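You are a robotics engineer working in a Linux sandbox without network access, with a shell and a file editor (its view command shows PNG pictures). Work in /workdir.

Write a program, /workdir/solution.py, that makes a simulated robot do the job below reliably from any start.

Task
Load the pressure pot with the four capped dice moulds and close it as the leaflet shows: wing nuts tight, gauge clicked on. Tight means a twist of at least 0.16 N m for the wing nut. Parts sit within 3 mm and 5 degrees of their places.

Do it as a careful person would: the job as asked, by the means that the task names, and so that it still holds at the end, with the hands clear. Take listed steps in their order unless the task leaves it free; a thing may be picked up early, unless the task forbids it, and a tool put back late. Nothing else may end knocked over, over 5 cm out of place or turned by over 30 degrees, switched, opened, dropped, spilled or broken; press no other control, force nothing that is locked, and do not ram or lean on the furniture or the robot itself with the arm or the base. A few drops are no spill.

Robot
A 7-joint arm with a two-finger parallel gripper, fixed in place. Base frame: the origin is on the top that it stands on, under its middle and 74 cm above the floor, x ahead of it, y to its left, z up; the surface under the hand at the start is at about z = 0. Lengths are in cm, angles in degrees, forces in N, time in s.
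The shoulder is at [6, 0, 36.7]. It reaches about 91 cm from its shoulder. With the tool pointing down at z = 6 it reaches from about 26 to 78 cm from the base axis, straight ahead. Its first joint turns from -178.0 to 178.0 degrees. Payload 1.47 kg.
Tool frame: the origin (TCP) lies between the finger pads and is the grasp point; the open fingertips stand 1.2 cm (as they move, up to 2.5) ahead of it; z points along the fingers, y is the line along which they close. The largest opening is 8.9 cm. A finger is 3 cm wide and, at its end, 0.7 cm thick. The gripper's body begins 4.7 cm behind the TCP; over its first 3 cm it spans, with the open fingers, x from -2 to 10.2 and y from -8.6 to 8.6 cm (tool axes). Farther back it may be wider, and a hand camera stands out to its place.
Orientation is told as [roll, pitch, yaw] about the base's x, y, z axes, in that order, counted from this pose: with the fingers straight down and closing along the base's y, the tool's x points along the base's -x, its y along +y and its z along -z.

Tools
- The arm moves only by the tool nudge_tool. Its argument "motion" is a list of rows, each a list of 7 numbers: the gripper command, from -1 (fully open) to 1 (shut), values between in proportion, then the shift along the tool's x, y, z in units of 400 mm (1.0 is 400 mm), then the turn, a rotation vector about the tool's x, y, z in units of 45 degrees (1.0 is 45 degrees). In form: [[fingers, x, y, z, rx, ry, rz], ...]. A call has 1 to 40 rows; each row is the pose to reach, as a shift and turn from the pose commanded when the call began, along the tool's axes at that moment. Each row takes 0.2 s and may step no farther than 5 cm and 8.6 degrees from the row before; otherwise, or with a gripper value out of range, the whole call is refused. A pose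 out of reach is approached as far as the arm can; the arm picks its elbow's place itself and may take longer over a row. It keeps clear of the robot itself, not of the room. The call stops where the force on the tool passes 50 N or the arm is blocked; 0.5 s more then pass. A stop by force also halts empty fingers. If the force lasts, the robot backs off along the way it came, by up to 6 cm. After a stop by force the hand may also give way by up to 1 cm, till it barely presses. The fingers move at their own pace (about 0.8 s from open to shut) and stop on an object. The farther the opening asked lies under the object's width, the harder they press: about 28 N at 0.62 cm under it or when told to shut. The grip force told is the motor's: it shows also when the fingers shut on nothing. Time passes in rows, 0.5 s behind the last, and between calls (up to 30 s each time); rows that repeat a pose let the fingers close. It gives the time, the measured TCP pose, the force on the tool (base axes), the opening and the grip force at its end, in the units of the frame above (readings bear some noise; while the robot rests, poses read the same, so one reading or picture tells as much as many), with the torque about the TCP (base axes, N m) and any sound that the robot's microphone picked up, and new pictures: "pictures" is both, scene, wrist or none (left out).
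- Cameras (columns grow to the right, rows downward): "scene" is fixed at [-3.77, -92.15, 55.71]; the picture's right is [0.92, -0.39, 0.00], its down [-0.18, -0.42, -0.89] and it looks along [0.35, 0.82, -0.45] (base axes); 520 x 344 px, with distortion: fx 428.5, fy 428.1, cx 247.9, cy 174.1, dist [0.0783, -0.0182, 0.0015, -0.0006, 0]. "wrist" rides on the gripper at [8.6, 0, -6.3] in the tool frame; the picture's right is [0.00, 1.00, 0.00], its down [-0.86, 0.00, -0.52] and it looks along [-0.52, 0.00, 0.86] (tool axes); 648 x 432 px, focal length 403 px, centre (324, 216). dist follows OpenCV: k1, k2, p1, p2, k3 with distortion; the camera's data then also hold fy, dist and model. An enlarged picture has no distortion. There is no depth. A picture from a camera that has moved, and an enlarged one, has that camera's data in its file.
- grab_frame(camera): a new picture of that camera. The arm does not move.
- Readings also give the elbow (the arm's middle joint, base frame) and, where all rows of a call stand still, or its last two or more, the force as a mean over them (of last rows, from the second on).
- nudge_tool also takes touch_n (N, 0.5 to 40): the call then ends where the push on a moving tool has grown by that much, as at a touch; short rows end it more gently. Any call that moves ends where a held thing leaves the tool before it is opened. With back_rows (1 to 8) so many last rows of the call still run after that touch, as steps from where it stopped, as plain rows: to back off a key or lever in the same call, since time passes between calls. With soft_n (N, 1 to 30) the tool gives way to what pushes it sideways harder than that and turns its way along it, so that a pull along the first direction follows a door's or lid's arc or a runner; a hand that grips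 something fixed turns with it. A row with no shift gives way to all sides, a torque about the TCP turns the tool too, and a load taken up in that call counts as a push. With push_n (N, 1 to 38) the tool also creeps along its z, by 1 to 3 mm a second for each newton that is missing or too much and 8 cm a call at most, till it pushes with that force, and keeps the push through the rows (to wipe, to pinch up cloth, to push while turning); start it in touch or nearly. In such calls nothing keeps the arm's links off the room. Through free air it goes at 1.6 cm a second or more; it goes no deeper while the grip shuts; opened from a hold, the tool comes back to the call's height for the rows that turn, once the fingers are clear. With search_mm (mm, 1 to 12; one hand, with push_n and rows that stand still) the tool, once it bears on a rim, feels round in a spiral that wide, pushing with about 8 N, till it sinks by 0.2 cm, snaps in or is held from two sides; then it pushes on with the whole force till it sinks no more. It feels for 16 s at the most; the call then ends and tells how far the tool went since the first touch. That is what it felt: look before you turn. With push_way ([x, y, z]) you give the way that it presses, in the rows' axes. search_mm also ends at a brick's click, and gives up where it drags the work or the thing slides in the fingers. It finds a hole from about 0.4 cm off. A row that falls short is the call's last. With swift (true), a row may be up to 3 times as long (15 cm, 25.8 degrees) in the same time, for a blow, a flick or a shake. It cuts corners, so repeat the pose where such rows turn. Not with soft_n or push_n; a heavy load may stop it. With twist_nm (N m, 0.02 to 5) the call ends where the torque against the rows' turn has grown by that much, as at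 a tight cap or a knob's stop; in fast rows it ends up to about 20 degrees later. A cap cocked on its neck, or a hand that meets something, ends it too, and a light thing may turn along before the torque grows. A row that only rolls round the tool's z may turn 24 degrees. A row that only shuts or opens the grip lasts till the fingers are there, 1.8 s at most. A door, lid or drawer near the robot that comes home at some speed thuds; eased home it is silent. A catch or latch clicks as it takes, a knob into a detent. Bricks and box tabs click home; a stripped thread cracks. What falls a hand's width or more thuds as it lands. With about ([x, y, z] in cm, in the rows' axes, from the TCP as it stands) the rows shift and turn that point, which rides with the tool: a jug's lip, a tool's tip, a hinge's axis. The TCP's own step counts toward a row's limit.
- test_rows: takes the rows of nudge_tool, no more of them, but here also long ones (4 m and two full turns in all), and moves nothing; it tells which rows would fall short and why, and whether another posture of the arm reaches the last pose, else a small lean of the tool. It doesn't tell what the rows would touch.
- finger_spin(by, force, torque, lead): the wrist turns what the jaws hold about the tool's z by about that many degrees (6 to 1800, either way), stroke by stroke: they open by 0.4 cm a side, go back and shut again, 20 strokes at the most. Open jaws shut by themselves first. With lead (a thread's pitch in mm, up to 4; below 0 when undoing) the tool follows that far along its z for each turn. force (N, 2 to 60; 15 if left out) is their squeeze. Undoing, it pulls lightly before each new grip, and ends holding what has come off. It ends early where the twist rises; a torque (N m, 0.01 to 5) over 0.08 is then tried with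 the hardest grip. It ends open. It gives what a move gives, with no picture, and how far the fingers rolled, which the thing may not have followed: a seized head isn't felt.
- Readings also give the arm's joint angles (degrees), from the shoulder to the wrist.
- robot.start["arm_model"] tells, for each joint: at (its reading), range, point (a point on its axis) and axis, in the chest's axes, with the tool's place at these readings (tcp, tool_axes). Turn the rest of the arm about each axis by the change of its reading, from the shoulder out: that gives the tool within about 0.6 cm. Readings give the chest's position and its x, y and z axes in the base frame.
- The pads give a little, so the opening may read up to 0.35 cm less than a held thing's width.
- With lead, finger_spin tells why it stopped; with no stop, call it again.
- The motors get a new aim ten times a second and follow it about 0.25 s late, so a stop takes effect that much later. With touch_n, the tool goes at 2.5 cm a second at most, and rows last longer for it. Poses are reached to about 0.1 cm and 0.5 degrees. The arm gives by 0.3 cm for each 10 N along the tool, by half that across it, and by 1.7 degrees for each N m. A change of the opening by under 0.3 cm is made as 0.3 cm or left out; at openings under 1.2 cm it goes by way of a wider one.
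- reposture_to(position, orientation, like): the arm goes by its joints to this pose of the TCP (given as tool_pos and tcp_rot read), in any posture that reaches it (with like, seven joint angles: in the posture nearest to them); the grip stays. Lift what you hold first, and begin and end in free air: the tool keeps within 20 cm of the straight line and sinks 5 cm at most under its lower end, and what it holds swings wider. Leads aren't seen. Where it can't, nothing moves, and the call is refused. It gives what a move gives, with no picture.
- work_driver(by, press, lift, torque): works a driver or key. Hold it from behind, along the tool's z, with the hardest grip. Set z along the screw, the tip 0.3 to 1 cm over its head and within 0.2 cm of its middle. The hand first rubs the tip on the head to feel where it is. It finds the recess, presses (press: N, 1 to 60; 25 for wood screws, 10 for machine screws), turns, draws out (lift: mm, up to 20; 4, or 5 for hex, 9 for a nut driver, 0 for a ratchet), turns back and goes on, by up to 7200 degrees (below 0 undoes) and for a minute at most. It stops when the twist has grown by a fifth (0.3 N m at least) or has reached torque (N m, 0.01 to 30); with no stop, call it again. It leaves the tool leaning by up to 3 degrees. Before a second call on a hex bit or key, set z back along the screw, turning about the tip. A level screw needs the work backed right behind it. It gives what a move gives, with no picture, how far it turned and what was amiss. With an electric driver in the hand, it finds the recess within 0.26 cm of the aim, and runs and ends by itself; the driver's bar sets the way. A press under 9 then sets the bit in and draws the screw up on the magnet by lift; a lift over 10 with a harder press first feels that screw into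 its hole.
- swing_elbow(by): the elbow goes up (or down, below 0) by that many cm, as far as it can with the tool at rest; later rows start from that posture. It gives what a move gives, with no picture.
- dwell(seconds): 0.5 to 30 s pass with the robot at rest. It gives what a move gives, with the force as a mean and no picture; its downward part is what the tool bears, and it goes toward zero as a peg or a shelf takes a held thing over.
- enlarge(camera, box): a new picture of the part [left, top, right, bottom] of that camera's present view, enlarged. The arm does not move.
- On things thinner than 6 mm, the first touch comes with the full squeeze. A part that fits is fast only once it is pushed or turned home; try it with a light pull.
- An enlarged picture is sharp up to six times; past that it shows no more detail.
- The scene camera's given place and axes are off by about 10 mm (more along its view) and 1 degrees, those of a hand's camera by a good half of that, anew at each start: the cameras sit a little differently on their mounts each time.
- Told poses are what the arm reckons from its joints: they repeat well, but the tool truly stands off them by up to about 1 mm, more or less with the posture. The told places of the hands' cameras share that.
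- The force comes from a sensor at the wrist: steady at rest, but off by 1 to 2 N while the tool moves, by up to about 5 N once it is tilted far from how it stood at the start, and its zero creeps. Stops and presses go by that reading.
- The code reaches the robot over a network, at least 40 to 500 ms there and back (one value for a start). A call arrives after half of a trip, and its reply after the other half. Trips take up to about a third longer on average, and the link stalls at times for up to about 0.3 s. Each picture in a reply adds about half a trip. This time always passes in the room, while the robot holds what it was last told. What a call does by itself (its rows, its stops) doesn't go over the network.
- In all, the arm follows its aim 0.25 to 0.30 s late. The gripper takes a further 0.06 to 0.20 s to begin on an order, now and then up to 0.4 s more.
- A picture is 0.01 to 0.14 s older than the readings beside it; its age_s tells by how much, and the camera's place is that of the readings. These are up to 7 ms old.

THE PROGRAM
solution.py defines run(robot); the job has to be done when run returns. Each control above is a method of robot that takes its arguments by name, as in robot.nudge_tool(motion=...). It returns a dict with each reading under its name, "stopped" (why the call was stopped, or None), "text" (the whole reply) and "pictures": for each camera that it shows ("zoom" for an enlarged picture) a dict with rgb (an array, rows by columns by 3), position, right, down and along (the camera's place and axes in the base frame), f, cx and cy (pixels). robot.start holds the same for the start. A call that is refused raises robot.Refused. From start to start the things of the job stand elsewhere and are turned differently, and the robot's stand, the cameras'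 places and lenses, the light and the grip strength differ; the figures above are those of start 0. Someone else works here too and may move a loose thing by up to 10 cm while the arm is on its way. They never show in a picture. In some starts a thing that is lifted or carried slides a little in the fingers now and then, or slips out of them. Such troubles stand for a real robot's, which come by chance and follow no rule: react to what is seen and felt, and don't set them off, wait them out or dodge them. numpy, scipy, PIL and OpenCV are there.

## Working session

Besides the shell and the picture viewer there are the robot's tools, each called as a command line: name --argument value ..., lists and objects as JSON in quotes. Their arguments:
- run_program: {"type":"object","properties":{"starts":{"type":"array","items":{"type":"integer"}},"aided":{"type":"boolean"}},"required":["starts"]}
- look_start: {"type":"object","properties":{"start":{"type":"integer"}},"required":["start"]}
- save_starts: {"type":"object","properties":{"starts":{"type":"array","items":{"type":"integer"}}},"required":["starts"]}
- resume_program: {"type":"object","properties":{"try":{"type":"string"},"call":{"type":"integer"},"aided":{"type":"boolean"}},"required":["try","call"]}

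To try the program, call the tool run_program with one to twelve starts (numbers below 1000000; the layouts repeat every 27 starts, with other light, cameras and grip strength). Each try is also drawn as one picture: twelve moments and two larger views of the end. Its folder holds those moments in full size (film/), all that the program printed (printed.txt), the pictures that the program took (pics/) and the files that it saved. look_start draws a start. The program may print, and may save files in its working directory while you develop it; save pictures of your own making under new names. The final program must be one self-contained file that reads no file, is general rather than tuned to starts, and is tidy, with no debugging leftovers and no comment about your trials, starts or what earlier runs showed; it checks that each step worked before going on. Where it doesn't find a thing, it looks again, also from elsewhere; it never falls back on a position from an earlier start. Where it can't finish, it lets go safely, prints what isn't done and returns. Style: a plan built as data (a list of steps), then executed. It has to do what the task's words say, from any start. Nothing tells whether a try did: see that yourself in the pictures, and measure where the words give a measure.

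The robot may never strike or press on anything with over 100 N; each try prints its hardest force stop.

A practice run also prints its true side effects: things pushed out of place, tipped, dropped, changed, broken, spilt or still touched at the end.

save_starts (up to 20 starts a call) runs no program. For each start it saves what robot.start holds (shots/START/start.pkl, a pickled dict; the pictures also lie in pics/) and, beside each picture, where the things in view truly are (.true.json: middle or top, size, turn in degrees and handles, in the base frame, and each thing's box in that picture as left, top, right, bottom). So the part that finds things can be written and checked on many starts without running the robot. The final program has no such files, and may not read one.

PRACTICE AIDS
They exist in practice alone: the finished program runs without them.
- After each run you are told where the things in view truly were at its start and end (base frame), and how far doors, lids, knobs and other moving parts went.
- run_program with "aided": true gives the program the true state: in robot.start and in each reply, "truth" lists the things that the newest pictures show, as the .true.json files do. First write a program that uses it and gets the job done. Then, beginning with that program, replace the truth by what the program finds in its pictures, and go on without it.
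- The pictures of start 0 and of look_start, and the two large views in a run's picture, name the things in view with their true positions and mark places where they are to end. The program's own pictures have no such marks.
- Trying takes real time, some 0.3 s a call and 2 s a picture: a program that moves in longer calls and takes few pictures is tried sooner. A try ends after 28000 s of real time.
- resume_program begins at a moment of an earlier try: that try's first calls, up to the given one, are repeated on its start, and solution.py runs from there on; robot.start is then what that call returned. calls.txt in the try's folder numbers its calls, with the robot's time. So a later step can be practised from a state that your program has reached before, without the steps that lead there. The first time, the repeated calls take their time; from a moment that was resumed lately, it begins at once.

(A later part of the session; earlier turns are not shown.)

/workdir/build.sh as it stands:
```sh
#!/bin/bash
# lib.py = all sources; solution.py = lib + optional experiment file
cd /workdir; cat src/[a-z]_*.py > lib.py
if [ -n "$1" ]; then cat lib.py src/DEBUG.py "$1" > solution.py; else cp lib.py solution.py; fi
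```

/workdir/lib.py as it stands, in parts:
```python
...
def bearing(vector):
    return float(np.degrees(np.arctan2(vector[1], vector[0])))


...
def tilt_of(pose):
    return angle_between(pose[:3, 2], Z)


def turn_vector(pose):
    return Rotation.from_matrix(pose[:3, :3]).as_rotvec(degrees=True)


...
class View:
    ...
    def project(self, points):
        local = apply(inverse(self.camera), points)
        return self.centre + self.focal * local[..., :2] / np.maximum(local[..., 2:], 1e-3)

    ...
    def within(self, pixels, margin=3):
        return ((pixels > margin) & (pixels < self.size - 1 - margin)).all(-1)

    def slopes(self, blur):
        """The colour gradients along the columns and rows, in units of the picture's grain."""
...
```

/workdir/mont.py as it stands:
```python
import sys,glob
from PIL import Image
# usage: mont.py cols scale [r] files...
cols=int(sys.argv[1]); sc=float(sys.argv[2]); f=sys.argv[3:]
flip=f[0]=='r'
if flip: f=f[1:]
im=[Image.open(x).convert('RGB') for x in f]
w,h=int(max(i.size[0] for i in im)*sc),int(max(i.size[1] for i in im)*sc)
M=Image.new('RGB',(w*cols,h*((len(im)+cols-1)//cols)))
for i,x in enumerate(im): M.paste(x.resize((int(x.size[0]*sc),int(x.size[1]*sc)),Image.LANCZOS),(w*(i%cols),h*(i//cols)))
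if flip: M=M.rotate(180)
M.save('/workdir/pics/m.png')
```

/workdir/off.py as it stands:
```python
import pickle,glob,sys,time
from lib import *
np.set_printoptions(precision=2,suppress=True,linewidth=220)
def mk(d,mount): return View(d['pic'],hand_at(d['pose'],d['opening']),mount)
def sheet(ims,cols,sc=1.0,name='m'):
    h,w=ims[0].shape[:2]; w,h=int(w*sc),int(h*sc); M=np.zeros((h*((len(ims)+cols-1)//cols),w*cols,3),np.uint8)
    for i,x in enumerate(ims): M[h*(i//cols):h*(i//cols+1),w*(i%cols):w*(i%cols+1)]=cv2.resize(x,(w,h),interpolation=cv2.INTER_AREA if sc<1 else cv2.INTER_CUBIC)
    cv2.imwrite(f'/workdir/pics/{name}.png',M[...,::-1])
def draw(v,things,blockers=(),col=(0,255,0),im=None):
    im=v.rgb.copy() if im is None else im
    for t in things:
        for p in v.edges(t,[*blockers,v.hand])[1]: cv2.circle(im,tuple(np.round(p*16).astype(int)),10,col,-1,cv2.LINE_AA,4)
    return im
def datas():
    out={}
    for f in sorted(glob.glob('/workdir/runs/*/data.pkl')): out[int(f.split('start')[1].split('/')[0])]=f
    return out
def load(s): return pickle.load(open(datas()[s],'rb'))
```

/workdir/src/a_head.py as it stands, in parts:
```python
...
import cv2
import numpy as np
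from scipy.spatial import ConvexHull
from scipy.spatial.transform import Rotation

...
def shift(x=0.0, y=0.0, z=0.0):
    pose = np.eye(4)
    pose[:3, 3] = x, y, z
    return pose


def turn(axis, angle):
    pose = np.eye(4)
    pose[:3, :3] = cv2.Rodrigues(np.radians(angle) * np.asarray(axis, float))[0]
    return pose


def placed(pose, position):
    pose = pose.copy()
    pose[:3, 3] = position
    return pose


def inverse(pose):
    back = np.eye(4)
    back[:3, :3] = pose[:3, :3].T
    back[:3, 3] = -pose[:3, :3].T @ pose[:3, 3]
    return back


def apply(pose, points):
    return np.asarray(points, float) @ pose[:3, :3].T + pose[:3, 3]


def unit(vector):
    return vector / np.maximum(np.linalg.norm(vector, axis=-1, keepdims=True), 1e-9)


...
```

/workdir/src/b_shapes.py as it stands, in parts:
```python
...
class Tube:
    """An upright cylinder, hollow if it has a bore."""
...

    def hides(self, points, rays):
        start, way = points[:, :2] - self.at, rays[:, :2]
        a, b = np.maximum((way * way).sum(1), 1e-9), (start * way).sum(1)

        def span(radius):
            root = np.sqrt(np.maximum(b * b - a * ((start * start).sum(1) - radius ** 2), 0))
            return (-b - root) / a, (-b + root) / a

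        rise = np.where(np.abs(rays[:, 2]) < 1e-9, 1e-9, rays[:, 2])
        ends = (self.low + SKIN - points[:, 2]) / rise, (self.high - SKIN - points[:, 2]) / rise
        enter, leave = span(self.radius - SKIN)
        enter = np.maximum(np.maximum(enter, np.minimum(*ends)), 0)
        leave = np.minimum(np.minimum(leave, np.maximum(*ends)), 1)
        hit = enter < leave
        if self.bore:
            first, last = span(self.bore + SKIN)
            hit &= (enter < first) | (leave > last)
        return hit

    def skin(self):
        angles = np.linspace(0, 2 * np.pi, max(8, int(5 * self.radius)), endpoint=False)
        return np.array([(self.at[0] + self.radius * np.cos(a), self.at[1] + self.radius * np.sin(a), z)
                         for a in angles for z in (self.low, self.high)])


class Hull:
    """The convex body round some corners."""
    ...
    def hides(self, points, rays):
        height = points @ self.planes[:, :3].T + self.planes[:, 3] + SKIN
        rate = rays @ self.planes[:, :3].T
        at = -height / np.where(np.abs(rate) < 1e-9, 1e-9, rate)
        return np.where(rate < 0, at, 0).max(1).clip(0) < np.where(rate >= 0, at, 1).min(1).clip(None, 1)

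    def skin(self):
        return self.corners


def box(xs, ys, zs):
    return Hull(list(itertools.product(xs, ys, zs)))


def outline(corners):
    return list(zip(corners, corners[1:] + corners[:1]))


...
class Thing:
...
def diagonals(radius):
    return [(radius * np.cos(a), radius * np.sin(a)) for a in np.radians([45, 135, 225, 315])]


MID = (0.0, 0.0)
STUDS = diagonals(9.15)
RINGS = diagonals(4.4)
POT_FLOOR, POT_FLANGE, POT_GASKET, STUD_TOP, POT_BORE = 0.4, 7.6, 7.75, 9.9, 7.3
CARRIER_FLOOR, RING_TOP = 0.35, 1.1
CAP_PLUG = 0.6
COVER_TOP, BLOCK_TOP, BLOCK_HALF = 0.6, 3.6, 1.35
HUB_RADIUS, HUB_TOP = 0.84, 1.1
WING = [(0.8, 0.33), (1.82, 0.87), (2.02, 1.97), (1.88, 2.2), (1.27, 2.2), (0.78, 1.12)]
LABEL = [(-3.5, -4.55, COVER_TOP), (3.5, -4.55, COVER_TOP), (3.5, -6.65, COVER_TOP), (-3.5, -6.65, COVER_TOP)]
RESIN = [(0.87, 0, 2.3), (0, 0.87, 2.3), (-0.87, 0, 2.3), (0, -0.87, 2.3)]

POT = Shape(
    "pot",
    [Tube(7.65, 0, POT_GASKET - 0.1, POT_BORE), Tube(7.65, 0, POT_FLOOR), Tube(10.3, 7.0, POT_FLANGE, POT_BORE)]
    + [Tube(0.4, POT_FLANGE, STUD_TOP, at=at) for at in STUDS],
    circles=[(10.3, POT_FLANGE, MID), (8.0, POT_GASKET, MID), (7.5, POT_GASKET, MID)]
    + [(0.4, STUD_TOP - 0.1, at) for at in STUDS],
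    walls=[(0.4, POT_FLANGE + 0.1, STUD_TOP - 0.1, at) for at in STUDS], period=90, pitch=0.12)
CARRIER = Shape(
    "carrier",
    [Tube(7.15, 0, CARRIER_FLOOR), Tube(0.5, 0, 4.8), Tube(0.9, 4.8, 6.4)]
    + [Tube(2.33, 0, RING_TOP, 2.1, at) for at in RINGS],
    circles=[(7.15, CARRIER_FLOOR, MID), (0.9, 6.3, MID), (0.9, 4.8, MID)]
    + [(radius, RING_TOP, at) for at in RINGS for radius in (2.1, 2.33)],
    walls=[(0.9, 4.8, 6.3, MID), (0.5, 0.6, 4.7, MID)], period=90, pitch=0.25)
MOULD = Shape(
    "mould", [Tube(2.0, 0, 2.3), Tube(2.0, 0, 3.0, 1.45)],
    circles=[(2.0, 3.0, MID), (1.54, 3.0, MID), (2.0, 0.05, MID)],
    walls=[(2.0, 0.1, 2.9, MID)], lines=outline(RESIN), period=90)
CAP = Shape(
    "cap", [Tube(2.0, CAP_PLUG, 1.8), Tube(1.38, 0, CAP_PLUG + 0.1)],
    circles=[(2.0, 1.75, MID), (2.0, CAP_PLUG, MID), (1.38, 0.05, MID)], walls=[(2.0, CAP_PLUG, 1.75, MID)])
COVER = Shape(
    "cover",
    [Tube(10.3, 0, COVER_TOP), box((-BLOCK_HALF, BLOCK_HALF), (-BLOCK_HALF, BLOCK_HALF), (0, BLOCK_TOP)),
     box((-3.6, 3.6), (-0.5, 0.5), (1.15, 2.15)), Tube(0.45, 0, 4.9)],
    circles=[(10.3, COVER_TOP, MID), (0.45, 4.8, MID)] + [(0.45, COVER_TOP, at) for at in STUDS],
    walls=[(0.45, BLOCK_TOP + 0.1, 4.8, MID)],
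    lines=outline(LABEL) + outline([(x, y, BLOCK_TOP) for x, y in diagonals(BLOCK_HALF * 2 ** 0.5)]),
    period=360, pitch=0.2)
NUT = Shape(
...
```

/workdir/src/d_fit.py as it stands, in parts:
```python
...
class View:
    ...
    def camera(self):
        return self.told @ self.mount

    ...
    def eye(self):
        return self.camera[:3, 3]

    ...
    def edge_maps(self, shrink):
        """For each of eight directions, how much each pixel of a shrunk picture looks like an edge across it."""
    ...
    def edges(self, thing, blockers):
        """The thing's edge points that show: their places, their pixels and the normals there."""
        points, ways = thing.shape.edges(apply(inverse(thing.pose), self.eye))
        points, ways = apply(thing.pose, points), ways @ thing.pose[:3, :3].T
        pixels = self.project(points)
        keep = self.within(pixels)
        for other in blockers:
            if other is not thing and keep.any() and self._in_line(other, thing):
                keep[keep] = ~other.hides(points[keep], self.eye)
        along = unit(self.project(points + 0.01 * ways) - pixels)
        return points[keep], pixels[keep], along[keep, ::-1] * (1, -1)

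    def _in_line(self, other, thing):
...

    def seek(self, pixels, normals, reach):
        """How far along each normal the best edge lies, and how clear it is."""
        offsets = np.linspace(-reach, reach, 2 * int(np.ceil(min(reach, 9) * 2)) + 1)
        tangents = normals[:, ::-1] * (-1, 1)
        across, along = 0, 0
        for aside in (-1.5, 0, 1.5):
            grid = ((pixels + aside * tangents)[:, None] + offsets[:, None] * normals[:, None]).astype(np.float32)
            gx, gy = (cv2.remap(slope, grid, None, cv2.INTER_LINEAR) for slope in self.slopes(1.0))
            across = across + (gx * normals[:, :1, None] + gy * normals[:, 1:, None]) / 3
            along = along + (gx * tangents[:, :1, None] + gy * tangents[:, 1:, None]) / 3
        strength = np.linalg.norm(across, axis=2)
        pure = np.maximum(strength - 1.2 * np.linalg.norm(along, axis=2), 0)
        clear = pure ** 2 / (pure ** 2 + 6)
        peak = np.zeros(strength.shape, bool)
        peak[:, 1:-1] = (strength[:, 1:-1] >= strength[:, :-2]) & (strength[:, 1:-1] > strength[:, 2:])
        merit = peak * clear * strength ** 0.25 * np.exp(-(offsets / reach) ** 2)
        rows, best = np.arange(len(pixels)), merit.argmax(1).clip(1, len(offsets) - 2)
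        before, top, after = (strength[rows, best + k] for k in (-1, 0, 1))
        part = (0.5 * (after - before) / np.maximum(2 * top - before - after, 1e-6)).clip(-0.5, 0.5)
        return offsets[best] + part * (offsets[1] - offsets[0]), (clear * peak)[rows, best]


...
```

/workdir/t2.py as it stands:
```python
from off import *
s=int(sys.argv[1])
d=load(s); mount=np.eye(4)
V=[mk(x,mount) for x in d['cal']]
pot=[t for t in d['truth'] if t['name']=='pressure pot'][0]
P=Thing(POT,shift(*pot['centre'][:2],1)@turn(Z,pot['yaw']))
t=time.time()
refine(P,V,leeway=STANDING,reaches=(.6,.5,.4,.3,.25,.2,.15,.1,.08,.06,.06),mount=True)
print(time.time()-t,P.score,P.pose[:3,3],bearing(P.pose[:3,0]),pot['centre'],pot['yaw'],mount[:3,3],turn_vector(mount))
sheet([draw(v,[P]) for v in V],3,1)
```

View /workdir/pics/m.png

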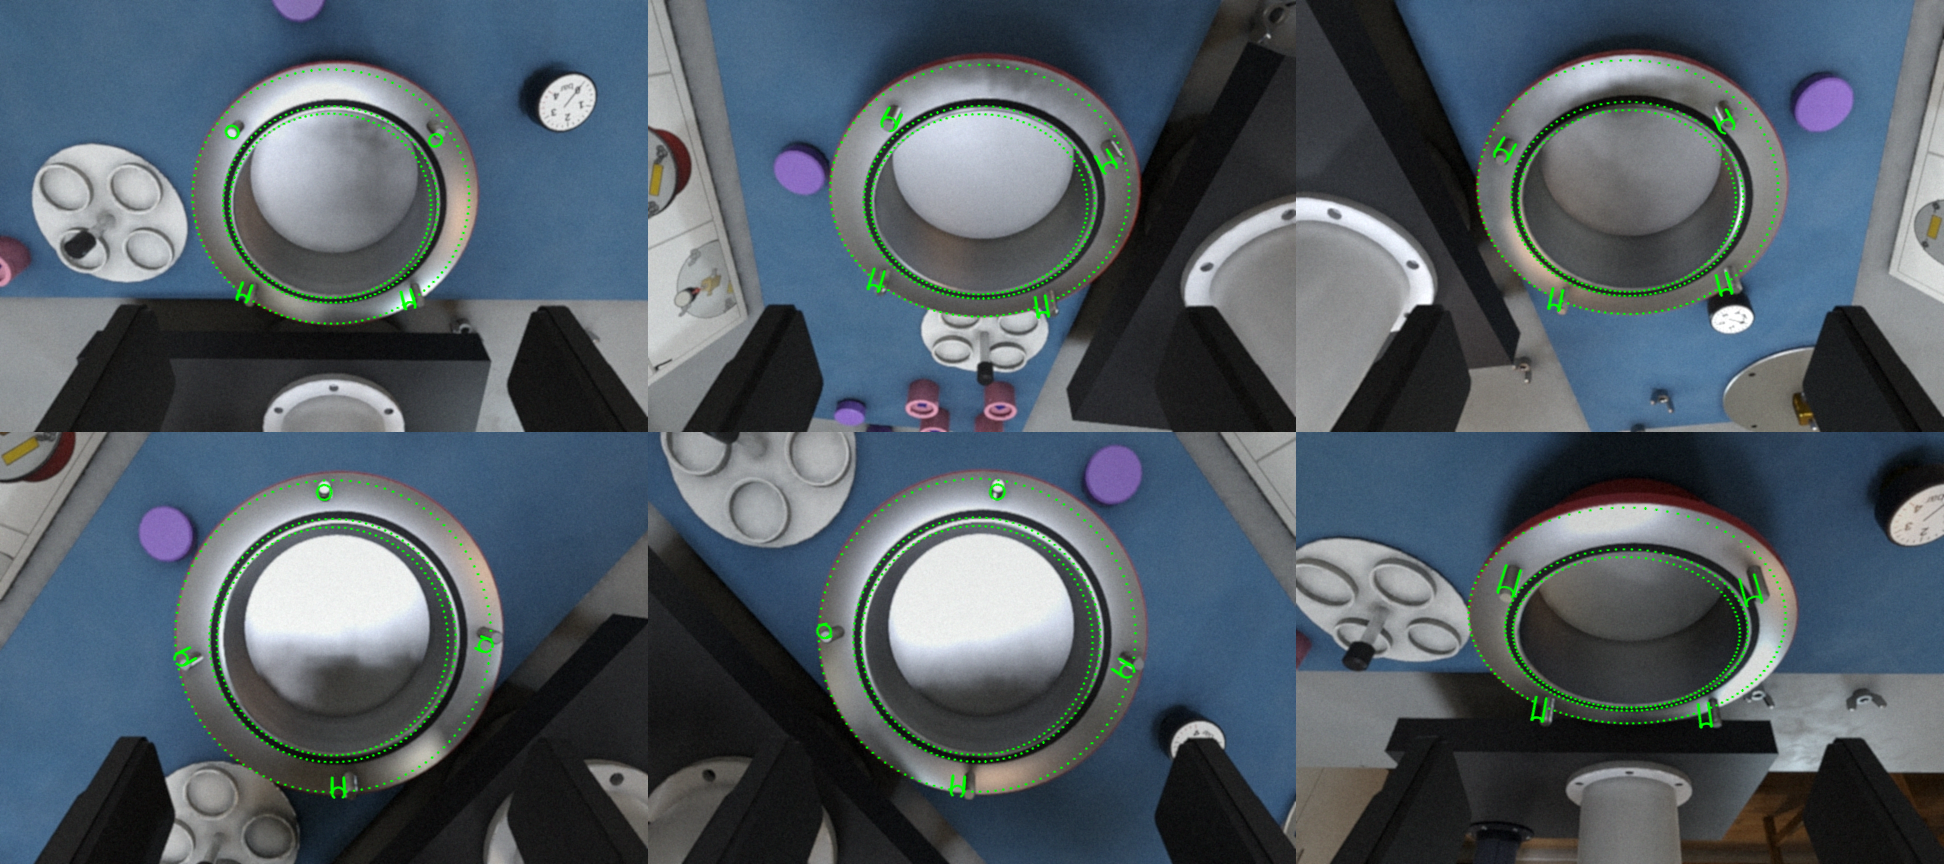

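```bash
cd /workdir && python3 - <<'E'
import re
s=open('src/b_shapes.py').read()
a=s.index('def outline(corners)'); b=s.index('    def hides(self, points, rays):\n        return np.any')
s=s[:a]+'''ANY, DARK, BRIGHT, RED, PURPLE, BLUE, YELLOW = np.array(
    [(0, 0, 0), (-1, -1, -1), (1, 1, 1), (1, -1, 0), (1, -2, 1), (-1, -1, 1), (1, 1, -2)], float)


def stroke(a, b, tint=ANY, pitch=0.14):
    """A straight edge, as rows of a point, the direction there and the tint that shows on its left."""
    a, b = np.array(a, float), np.array(b, float)
    count = max(2, int(np.linalg.norm(b - a) / pitch))
    return np.c_[a + np.outer((np.arange(count) + 0.5) / count, b - a), np.tile([*unit(b - a), *tint], (count, 1))]


def outline(corners, tint=ANY, pitch=0.14, closed=True):
    return np.vstack([stroke(a, b, tint, pitch) for a, b in zip(corners, corners[1:] + corners[:1] * closed)])


def circle(radius, z, tint=ANY, at=(0, 0)):
    a = np.linspace(0, 2 * np.pi, int(np.clip(42 * radius ** 0.6, 24, 130)), endpoint=False)
    return np.c_[at[0] + radius * np.cos(a), at[1] + radius * np.sin(a), np.full(len(a), z),
                 -np.sin(a), np.cos(a), np.tile([0, *tint], (len(a), 1))]


@dataclass
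class Wall:
    """The side of a cylinder, whose two edges lie where the eye's rays graze it."""
    radius: float
    low: float
    high: float
    tint: tuple = (0, 0, 0)
    at: tuple = (0.0, 0.0)

    def edges(self, eye):
        to_eye = eye[:2] - self.at
        if np.linalg.norm(to_eye) < 1.5 * self.radius:
            return []
        swing, strokes = np.arccos(self.radius / np.linalg.norm(to_eye)), []
        for side in (-1, 1):
            a = np.arctan2(to_eye[1], to_eye[0]) + side * swing
            x, y = self.at[0] + self.radius * np.cos(a), self.at[1] + self.radius * np.sin(a)
            strokes.append(stroke(*[(x, y, self.low), (x, y, self.high)][::side], self.tint))
        return strokes


@dataclass(eq=False)
class Shape:
    """A kind of thing, with its origin in the middle of its foot: its bodies and the edges that show.

    It looks the same again after a turn by its period about its axis.
    """
    name: str
    solids: list
    rims: list = field(default_factory=list)
    walls: list = field(default_factory=list)
    period: float = 0.0

    def __post_init__(self):
        self.skin = np.vstack([solid.skin() for solid in self.solids])
        self.height = self.skin[:, 2].max()
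        self.middle = np.array([0, 0, self.height / 2])
        self.radius = np.linalg.norm(self.skin - self.middle, axis=1).max()

    def edges(self, eye):
        """The points of the edges that an eye at this place sees, their directions and their tints."""
        edges = np.vstack(self.rims + [edge for wall in self.walls for edge in wall.edges(eye)])
        rays = eye - edges[:, :3]
        seen = ~self.hides(edges[:, :3], rays) & (np.abs((unit(rays) * edges[:, 3:6]).sum(1)) < 0.93)
        return np.split(edges[seen], 3, axis=1)

'''+s[b:]
a=s.index('MID = (0.0'); b=s.index('STAND = ')
s=s[:a]+'''STUDS = diagonals(9.15)
RINGS = diagonals(4.4)
POT_FLOOR, POT_FLANGE, POT_GASKET, STUD_TOP, POT_BORE = 0.4, 7.6, 7.75, 9.9, 7.3
CARRIER_FLOOR, RING_TOP = 0.35, 1.1
CAP_PLUG = 0.6
COVER_TOP, BLOCK_TOP, BLOCK_HALF = 0.6, 3.6, 1.35
HUB_RADIUS, HUB_TOP = 0.84, 1.1
WING = [(0.8, 0.33), (1.82, 0.87), (2.02, 1.97), (1.88, 2.2), (1.27, 2.2), (0.78, 1.12)]
LABEL = [(-3.5, -6.65, COVER_TOP), (3.5, -6.65, COVER_TOP), (3.5, -4.55, COVER_TOP), (-3.5, -4.55, COVER_TOP)]
RESIN = [(0.87, 0, 2.3), (0, 0.87, 2.3), (-0.87, 0, 2.3), (0, -0.87, 2.3)]

POT = Shape(
    "pot",
    [Tube(7.65, 0, POT_GASKET - 0.1, POT_BORE), Tube(7.65, 0, POT_FLOOR), Tube(10.3, 7.0, POT_FLANGE, POT_BORE)]
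    + [Tube(0.4, POT_FLANGE, STUD_TOP, at=at) for at in STUDS],
    [circle(10.3, POT_FLANGE), circle(8.1, POT_GASKET, DARK), circle(7.6, POT_GASKET, BRIGHT)]
    + [circle(0.4, STUD_TOP - 0.1, at=at) for at in STUDS],
    [Wall(0.4, POT_FLANGE + 0.1, STUD_TOP - 0.1, at=at) for at in STUDS], period=90)
CARRIER = Shape(
    "carrier",
    [Tube(7.15, 0, CARRIER_FLOOR), Tube(0.5, 0, 4.8), Tube(0.9, 4.8, 6.4)]
    + [Tube(2.33, 0, RING_TOP, 2.1, at) for at in RINGS],
    [circle(7.15, CARRIER_FLOOR), circle(0.9, 6.3), circle(0.9, 4.8, DARK)]
    + [circle(radius, RING_TOP, at=at) for at in RINGS for radius in (2.1, 2.33)],
    [Wall(0.9, 4.8, 6.3, DARK), Wall(0.5, 0.6, 4.7)], period=90)
MOULD = Shape(
    "mould", [Tube(2.0, 0, 2.3), Tube(2.0, 0, 3.0, 1.45)],
    [circle(2.0, 3.0), circle(1.54, 3.0), circle(2.0, 0.05, RED), outline(RESIN)],
    [Wall(2.0, 0.1, 2.9, RED)], period=90)
CAP = Shape(
    "cap", [Tube(2.0, CAP_PLUG, 1.8), Tube(1.38, 0, CAP_PLUG + 0.1)],
    [circle(2.0, 1.75), circle(2.0, CAP_PLUG), circle(1.38, 0.05)], [Wall(2.0, CAP_PLUG, 1.75, PURPLE)])
COVER = Shape(
    "cover",
    [Tube(10.3, 0, COVER_TOP), box((-BLOCK_HALF, BLOCK_HALF), (-BLOCK_HALF, BLOCK_HALF), (0, BLOCK_TOP)),
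     box((-3.6, 3.6), (-0.5, 0.5), (1.15, 2.15)), Tube(0.45, 0, 4.9)],
    [circle(10.3, COVER_TOP), circle(0.45, 4.8), outline(LABEL, YELLOW, 0.3),
     outline([(x, y, BLOCK_TOP) for x, y in diagonals(BLOCK_HALF * 2 ** 0.5)], pitch=0.2)]
    + [circle(0.45, COVER_TOP, at=at) for at in STUDS],
    [Wall(0.45, BLOCK_TOP + 0.1, 4.8)], period=360)
NUT = Shape(
    "wing nut",
    [Tube(HUB_RADIUS, 0, HUB_TOP, 0.42)]
    + [Hull([(side * x, y, z) for x, z in WING for y in (-0.19, 0.19)]) for side in (-1, 1)],
    [circle(HUB_RADIUS, 0.03), circle(HUB_RADIUS, HUB_TOP - 0.03), circle(0.48, 0.0), circle(0.48, HUB_TOP)]
    + [outline([(side * x, y, z) for x, z in WING], closed=False) for side in (-1, 1) for y in (-0.19, 0.19)],
    [Wall(HUB_RADIUS, 0.05, HUB_TOP - 0.05)], period=180)
GAUGE = Shape(
    "gauge", [Tube(2.2, 1.9, 3.8), Tube(1.2, 0, 2.0)],
    [circle(1.95, 3.8, BRIGHT), circle(2.2, 3.65), circle(2.2, 1.9), circle(1.2, 0.05)],
    [Wall(2.2, 1.9, 3.65, DARK), Wall(1.2, 0.1, 1.3)])

'''+s[b:]
open('src/b_shapes.py','w').write(s)

s=open('src/d_fit.py').read()
s=s.replace('''their places, their pixels and the normals there."""
        points, ways = thing''','''their places, their pixels, and the normals and tints there."""
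        points, ways, tints = thing''')
s=s.replace('along[keep, ::-1] * (1, -1)\n','along[keep, ::-1] * (1, -1), tints[keep]\n')
s=s.replace('def seek(self, pixels, normals, reach):','def seek(self, pixels, normals, tints, reach):')
s=s.replace('''        clear = pure ** 2 / (pure ** 2 + 6)
''','''        clear = pure ** 2 / (pure ** 2 + 6) * ((across * tints[:, None]).sum(2) >= 0)
''')
a=s.index('FREE = ')
s=s[:a].rstrip()+'''

    def sweep(self, pixels, normals, scale, span):
        """Slides an outline over the picture, up to span cm: how well it fits at best, and by what shift."""
        shrink = max(1, int(round(0.09 * scale)))
        pad = int(np.ceil(span * scale / shrink))
        if ("padded", shrink, pad) not in self._slopes:
            padded = np.pad(self.edge_maps(shrink), ((0, 0), (pad, pad + 1), (pad, pad + 1)))
            self._slopes["padded", shrink, pad] = sliding_window_view(padded, (2 * pad + 1,) * 2, (1, 2))
        cells = np.round(pixels / shrink).astype(int)
        bins = np.round(np.arctan2(normals[:, 1], normals[:, 0]) * 8 / np.pi).astype(int) % 8
        fits = self._slopes["padded", shrink, pad][bins, cells[:, 1], cells[:, 0]].mean(0)
        row, column = np.unravel_index(fits.argmax(), fits.shape)
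        return float(fits[row, column]), shrink * (np.array([column, row]) - pad)


FREE = (3, 3, 3, 40, 40, 40)
STANDING = (3, 3, 0.02, 0.05, 0.05, 40)
FINE = (0.25, 0.18, 0.12, 0.08, 0.06, 0.06)


def refine(thing, views, blockers=(), leeway=FREE, reaches=FINE, mount=False):
    """Pulls the thing's pose (and the camera's mount, if asked) onto the edges in the views.

    The leeway says how far it may shift along and turn about the base's axes. Each reach is one round; in the
    long ones the outline slides as a whole. Sets the thing's score: the share of its edges that were found.
    """
    stiffness = 1 / np.r_[leeway[:3], np.radians(leeway[3:]), np.array([0.6] * 3 + [0.012] * 3) * (mount or 1e-6)] ** 2
    moved, thing.score = np.zeros(12), 0.0
    for reach in reaches:
        rows, misses, weights, found, total = [], [], [], 0.0, 0
        for view in views:
            points, pixels, normals, tints = view.edges(thing, [*blockers, view.hand])
            if len(points) < 10:
                continue
            scale = view.scale(thing.middle)
            if reach > 0.45:
                fit, slide = view.sweep(pixels, normals, scale, reach)
                offsets, clear = normals @ slide, np.full(len(points), fit)
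                found += clear.sum()
            else:
                offsets, clear = view.seek(pixels, normals, tints, max(reach * scale, 2.5))
                found += (clear * np.exp(-(offsets / max(1.5, 0.05 * scale)) ** 2)).sum()
            local = apply(inverse(view.camera), points)
            pull = np.c_[normals, -(normals * local[:, :2]).sum(1) / local[:, 2]] * view.focal / local[:, 2:] / scale
            push = pull @ view.camera[:3, :3].T
            rows.append(np.c_[push, np.cross(points - thing.middle, push), -pull, -np.cross(local, pull)])
            misses.append(offsets / scale)
            weights.append(clear / (0.03 + 0.5 / scale) ** 2 / max(1, len(points) / 60))
            total += len(points)
        if not rows:
            break
        rows, misses, weights = np.vstack(rows), np.concatenate(misses), np.concatenate(weights)
        if reach > 0.45:
            rows[:, 3:6], weights = 0, weights / 100
        step = np.zeros(12)
        for _ in range(4):
            trust = weights / (1 + ((misses - rows @ step) / (0.4 * reach)) ** 2)
            step = np.linalg.solve(rows.T @ (rows * trust[:, None]) + np.diag(stiffness),
                                   rows.T @ (trust * misses) - stiffness * moved)
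        moved += step
        middle = thing.middle
        thing.pose = shift(*middle + step[:3]) @ turn(step[3:6], np.degrees(1)) @ shift(*-middle) @ thing.pose
        if mount:
            views[0].mount[:] = views[0].mount @ placed(turn(step[9:], np.degrees(1)), step[6:9])
        thing.score = found / total
    return thing


def locate(shape, views, middle, attitudes, blockers=(), span=1.0, leeway=FREE, tries=3):
    """The best fit of a shape whose middle is near a point and whose attitude is near one of those given."""
    things = [Thing(shape, placed(attitude, middle - attitude[:3, :3] @ shape.middle)) for attitude in attitudes]
    for thing in things:
        refine(thing, views, blockers if len(things) < 40 else [], leeway, [span])
    things.sort(key=lambda thing: -thing.score)
    return max((refine(thing, views, blockers, leeway) for thing in things[:tries]), key=lambda thing: thing.score)
'''
open('src/d_fit.py','w').write(s)
s=open('src/a_head.py').read()
s=s.replace("import numpy as np\n","import numpy as np\nfrom numpy.lib.stride_tricks import sliding_window_view\n")
open('src/a_head.py','w').write(s)
E
./build.sh; sed -i 's/reaches=(.6,.5,.4,.3,.25,.2,.15,.1,.08,.06,.06)/reaches=(2,.6,.3,.25,.2,.15,.1,.08,.06,.06)/' t2.py; for s in 2 4 5 8 10 11 14 15 23 26 0; do python3 t2.py $s; done
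```

```text
1.5084140300750732 0.6665819307719669 [ 26.51 -10.04   1.01] -89.4979678815038 [26.5, -10.0, 6.0] -90.0 [ 0.96  0.2  -0.1 ] [ 0.24  0.4  -0.21]
0.8692111968994141 0.7226676791222343 [ 26.52 -10.11   1.  ] -90.0525449023235 [26.5, -10.0, 6.0] -90.0 [ 1.28  0.35 -0.72] [ 0.55 -0.07 -0.45]
1.553945541381836 0.5144241088789822 [26.53 10.01  1.  ] -90.23182636560746 [26.5, 10.0, 6.0] -90.0 [-0.67 -0.34  0.9 ] [ 0.45 -0.05  0.14]
0.9432590007781982 0.7005756581776765 [ 25.82 -11.71   1.01] -134.99970337639428 [25.8, -11.7, 6.0] -135.0 [-0.37 -0.05  0.05] [0.24 0.05 0.16]
1.4386179447174072 0.7065750430493706 [26.46  9.99  1.01] -90.42782700978724 [26.5, 10.0, 6.0] -90.0 [-0.02  0.05  0.84] [-0.05 -0.22 -0.13]
0.910252571105957 0.7138100904850055 [26.46 -9.92  1.01] -89.88680778378611 [26.5, -10.0, 6.0] -90.0 [-0.32  0.37  0.45] [-0.   -0.47  0.2 ]
0.7442350387573242 0.6962688407098739 [26.58 -9.91  1.01] -89.83766221612062 [26.5, -10.0, 6.0] -90.0 [-0.28  0.14 -0.63] [0.44 0.26 0.17]
1.264172077178955 0.7082907511197265 [ 26.47 -10.03   1.01] -89.75759125632152 [26.5, -10.0, 6.0] -90.0 [-0.05  0.06  0.61] [ 0.65 -0.41 -0.11]
0.7584488391876221 0.6521607758920358 [26.48  9.92  1.01] -90.23161098294797 [26.5, 10.0, 6.0] -90.0 [ 0.3  -0.13  0.36] [ 0.24 -0.28 -0.25]
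1.30094575881958 0.39412880914453313 [26.45 19.95  1.  ] -90.08499547279165 [26.5, 20.0, 6.0] -90.0 [ 0.4   0.77 -1.12] [ 0.55  0.06 -0.11]
0.9081399440765381 0.6536325221703149 [26.5   0.09  1.01] -90.18665335209059 [26.5, 0.0, 6.0] -90.0 [-0.53  0.22  0.52] [-0.07 -0.33 -0.14]
```

View /workdir/pics/m.png

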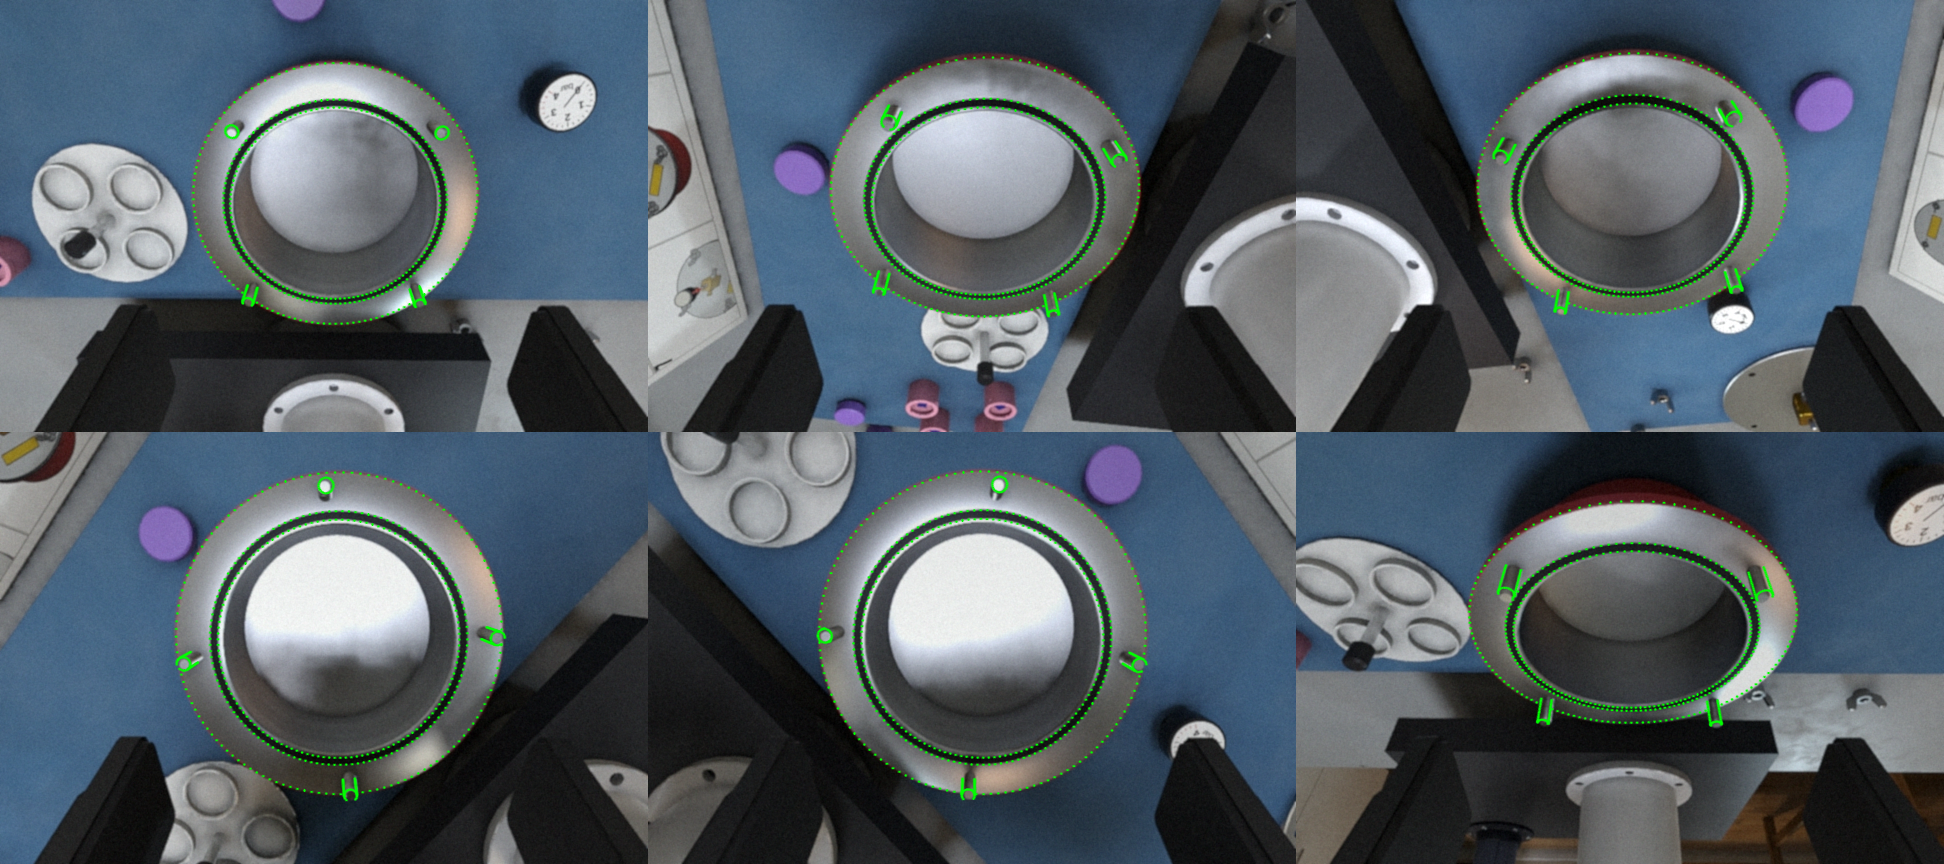

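```bash
cd /workdir && cat >> off.py <<'E'
def calib(s,d=None):
    d=d or load(s); mount=np.eye(4)
    V=[mk(x,mount) for x in d['cal']]; S=[mk(x,mount) for x in d['survey']]
    pot=[t for t in d['truth'] if t['name']=='pressure pot'][0]
    P=Thing(POT,shift(*pot['centre'][:2],1)@turn(Z,pot['yaw']))
    refine(P,V+S,leeway=STANDING,reaches=(2,.6,.3,.3,.25,.2,.2,.15,.1,.08,.06,.06),mount=True)
    return d,mount,P,V,S
def profile(items,rs,zs,n=72,signed=False,blur=0.8):
    """items: (view, pose, blockers(list of Things))"""
    a=np.linspace(0,2*np.pi,n,endpoint=False); R,Zz,A=np.meshgrid(rs,zs,a)
    pts=np.stack([R*np.cos(A),R*np.sin(A),Zz],-1); ways=np.stack([-np.sin(A),np.cos(A),0*A],-1)
    tot=0;cnt=0
    for v,pose,bl in items:
        p=apply(pose,pts); px=v.project(p); al=unit(v.project(p+.01*ways@pose[:3,:3].T)-px); nm=al[...,::-1]*(1,-1)
        ok=v.within(px)
        for b in bl: ok&=~b.hides(p.reshape(-1,3),v.eye).reshape(ok.shape)
        g=px.reshape(len(zs),-1,2).astype(np.float32)
        gx,gy=[cv2.remap(sl,g,None,cv2.INTER_CUBIC).reshape(*R.shape,3) for sl in v.slopes(blur)]
        ac=gx*nm[...,:1]+gy*nm[...,1:]
        st=np.linalg.norm(ac,axis=-1); st=np.log1p(st/3)
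        if signed: st=st*np.sign(ac.sum(-1))
        tot=tot+(st*ok).sum(-1); cnt=cnt+ok.sum(-1)
    return tot/np.maximum(cnt,1)
def peaks(M,rs,zs,k=12):
    from scipy.ndimage import maximum_filter
    A=np.abs(M); m=(A==maximum_filter(A,5)); i,j=np.nonzero(m); o=np.argsort(-A[i,j])[:k]
    return [(round(rs[j[q]],2),round(zs[i[q]],2),round(float(M[i[q],j[q]]),2)) for q in o]
def showprof(M,rs,zs,sc=6):
    A=(255*(M-M.min())/(M.max()-M.min())).astype(np.uint8)[::-1]
    im=cv2.applyColorMap(cv2.resize(A,None,fx=sc,fy=sc,interpolation=cv2.INTER_CUBIC),cv2.COLORMAP_VIRIDIS)[...,::-1].copy()
    for r in np.arange(np.ceil(rs[0]*2)/2,rs[-1],.5):
        x=int((r-rs[0])/(rs[1]-rs[0])*sc+sc/2); cv2.line(im,(x,0),(x,8),(255,255,255)); cv2.putText(im,f'{r:.1f}',(x-10,20),0,.35,(255,255,255))
    for z in np.arange(np.ceil(zs[0]*2)/2,zs[-1],.5):
        y=int((zs[-1]-z)/(zs[1]-zs[0])*sc+sc/2); cv2.line(im,(0,y),(8,y),(255,255,255)); cv2.putText(im,f'{z:.1f}',(10,y+3),0,.35,(255,255,255))
    return im
E
cat > t3.py <<'E'
from off import *
items=[];st=[]
for s in (0,2,4,5,8,10,11,14,15,23,26):
    d,mount,P,V,S=calib(s); print(s,round(P.score,2),P.pose[:3,3],mount[:3,3],turn_vector(mount))
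    if P.score>.6:
        items+=[(v,P.pose,[]) for v in V]
        st+=[(v,P.pose@shift(*at),[]) for v in V for at in STUDS]
rs=np.arange(6.8,10.8,.025); zs=np.arange(6.5,8.4,.025)
M=profile(items,rs,zs,signed=True,n=48); print(peaks(M,rs,zs)); a=showprof(M,rs,zs)
r2=np.arange(6.6,7.8,.025); z2=np.arange(-.2,1.2,.025)
M=profile(items,r2,z2,signed=True,n=48); print(peaks(M,r2,z2,4))
r2=np.arange(0.1,.8,.025); z2=np.arange(9.2,10.4,.025)
M=profile(st,r2,z2,n=16); print(peaks(M,r2,z2,4))
sheet([a],1)
E
python3 t3.py
```

```text
0 0.7 [26.51  0.09  1.01] [-0.39  0.2   0.52] [-0.1  -0.63  0.12]
2 0.7 [ 26.52 -10.04   1.01] [ 1.18  0.27 -0.09] [ 0.38 -0.02  0.19]
4 0.75 [ 26.52 -10.11   1.  ] [ 1.32  0.24 -0.72] [ 0.34 -0.14 -0.53]
5 0.72 [26.53 10.02  1.  ] [-0.84 -0.45  1.03] [0.29 0.37 0.26]
8 0.73 [ 25.82 -11.71   1.01] [-0.24 -0.12  0.06] [ 0.09 -0.2   0.38]
10 0.73 [26.46  9.99  1.01] [-0.13  0.1   0.83] [ 0.05  0.01 -0.45]
11 0.74 [26.46 -9.93  1.01] [-0.42  0.35  0.47] [-0.05 -0.28  0.29]
14 0.72 [26.59 -9.92  1.01] [-0.35  0.17 -0.63] [0.52 0.4  0.13]
15 0.73 [ 26.48 -10.03   1.01] [-0.13  0.11  0.6 ] [ 0.76 -0.25 -0.06]
23 0.69 [26.48  9.92  1.01] [ 0.28 -0.06  0.34] [ 0.37 -0.23 -0.25]
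26 0.74 [26.45 19.94  1.01] [ 0.33  0.29 -1.5 ] [-0.12  0.16  0.23]
[(np.float64(7.6), np.float64(7.73), 2.99), (np.float64(8.1), np.float64(7.75), -2.93), (np.float64(7.4), np.float64(7.55), -1.78), (np.float64(10.25), np.float64(7.75), 1.37), (np.float64(10.4), np.float64(7.28), 0.97), (np.float64(10.45), np.float64(7.73), 0.77), (np.float64(10.48), np.float64(7.63), 0.75), (np.float64(7.18), np.float64(7.78), -0.67), (np.float64(8.35), np.float64(6.63), -0.59), (np.float64(7.65), np.float64(6.5), -0.52), (np.float64(10.63), np.float64(7.05), 0.48), (np.float64(10.65), np.float64(6.98), 0.48)]
[(np.float64(7.38), np.float64(0.8), 1.37), (np.float64(7.6), np.float64(1.17), -0.46)]
[(np.float64(0.32), np.float64(9.78), 1.69)]
```

View /workdir/pics/m.png

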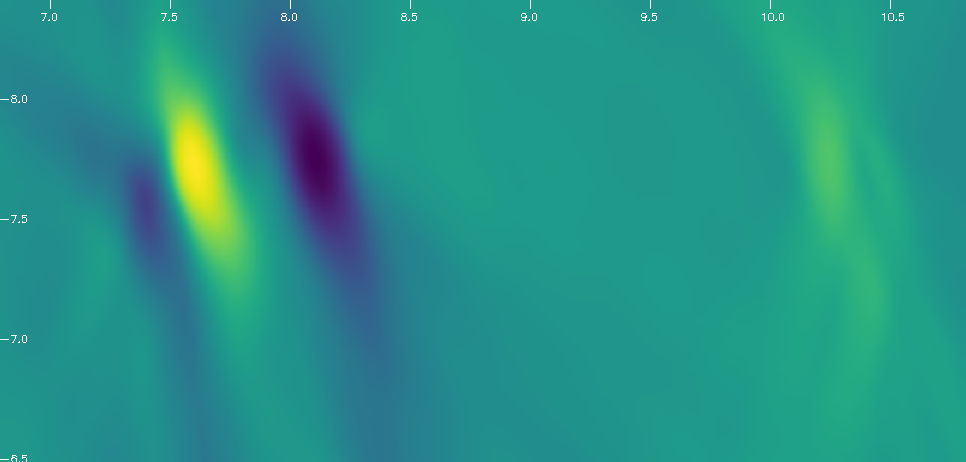

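```bash
cd /workdir && ls runs/006_start0/pics | head -80 | tr '\n' ' '; cat runs/006_start0/pics/$(ls runs/006_start0/pics | grep json | sed -n 5p); cat > t4.py <<'E'
from off import *
zs=[]
for s in (0,2,4,5,8,10,11,14,15,23,26):
    d,mount,P,V,S=calib(s)
    refine(P,V+S,leeway=FREE,reaches=(.1,.1,.08,.08,.06,.06,.06,.06),mount=True)
    print(s,round(P.score,2),P.pose[:3,3],round(tilt_of(P.pose),2),round(bearing(P.pose[:3,0]),2),mount[:3,3],turn_vector(mount)); zs.append(P.pose[2,3])
print(np.mean(zs))
E
python3 t4.py; python3 mont.py 6 0.45 runs/006_start0/pics/*.png
```

```text
000_scene.json 000_scene.png 000_wrist.json 000_wrist.png 001_zoom.json 001_zoom.png 003_wrist.json 003_wrist.png 005_zoom.json 005_zoom.png 006_zoom.json 006_zoom.png 010_wrist.json 010_wrist.png 011_zoom.json 011_zoom.png 015_wrist.json 015_wrist.png 017_zoom.json 017_zoom.png 021_wrist.json 021_wrist.png 022_zoom.json 022_zoom.png 026_wrist.json 026_wrist.png 028_zoom.json 028_zoom.png 032_wrist.json 032_wrist.png 033_zoom.json 033_zoom.png 038_wrist.json 038_wrist.png 039_zoom.json 039_zoom.png 040_zoom.json 040_zoom.png 045_wrist.json 045_wrist.png 046_zoom.json 046_zoom.png 050_wrist.json 050_wrist.png 051_zoom.json 051_zoom.png 055_wrist.json 055_wrist.png 056_zoom.json 056_zoom.png 060_wrist.json 060_wrist.png 062_zoom.json 062_zoom.png {"position": [44.21, -40.27, 27.93], "right": [-0.8655, -0.5008, -0.002], "down": [-0.498, 0.8601, 0.11], "along": [-0.0535, 0.0962, -0.9939], "f": 510.2, "cx": 323.4, "cy": 219.2, "age_s": 0.042}0 0.7 [26.49  0.08  1.06] 0.17 -90.47 [-0.38  0.24  0.47] [-0.07 -0.65  0.11]
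2 0.71 [ 26.49 -10.04   1.15] 0.26 -89.58 [ 1.23  0.38 -0.26] [ 0.47 -0.1   0.15]
4 0.76 [ 26.52 -10.1    1.03] 0.03 -90.07 [ 1.32  0.26 -0.75] [ 0.36 -0.15 -0.54]
5 0.72 [26.52 10.01  1.01] 0.17 -90.17 [-0.84 -0.44  1.01] [0.3  0.37 0.26]
8 0.74 [ 25.79 -11.69   1.12] 0.37 -135.27 [-0.25 -0.05 -0.08] [ 0.16 -0.19  0.38]
10 0.74 [26.45 10.    1.04] 0.1 -90.18 [-0.13  0.12  0.8 ] [ 0.07  0.01 -0.46]
11 0.74 [26.45 -9.92  1.08] 0.14 -90.01 [-0.41  0.4   0.4 ] [-0.01 -0.29  0.28]
14 0.72 [26.58 -9.9   1.07] 0.13 -90.01 [-0.37  0.23 -0.69] [0.56 0.43 0.15]
15 0.74 [ 26.47 -10.04   1.07] 0.07 -89.98 [-0.12  0.15  0.55] [ 0.79 -0.25 -0.06]
23 0.71 [26.46  9.9   1.12] 0.19 -90.26 [0.31 0.04 0.21] [ 0.46 -0.28 -0.26]
26 0.75 [26.45 19.95  1.08] 0.04 -89.94 [ 0.34  0.35 -1.56] [-0.06  0.13  0.21]
1.074591089160186
```

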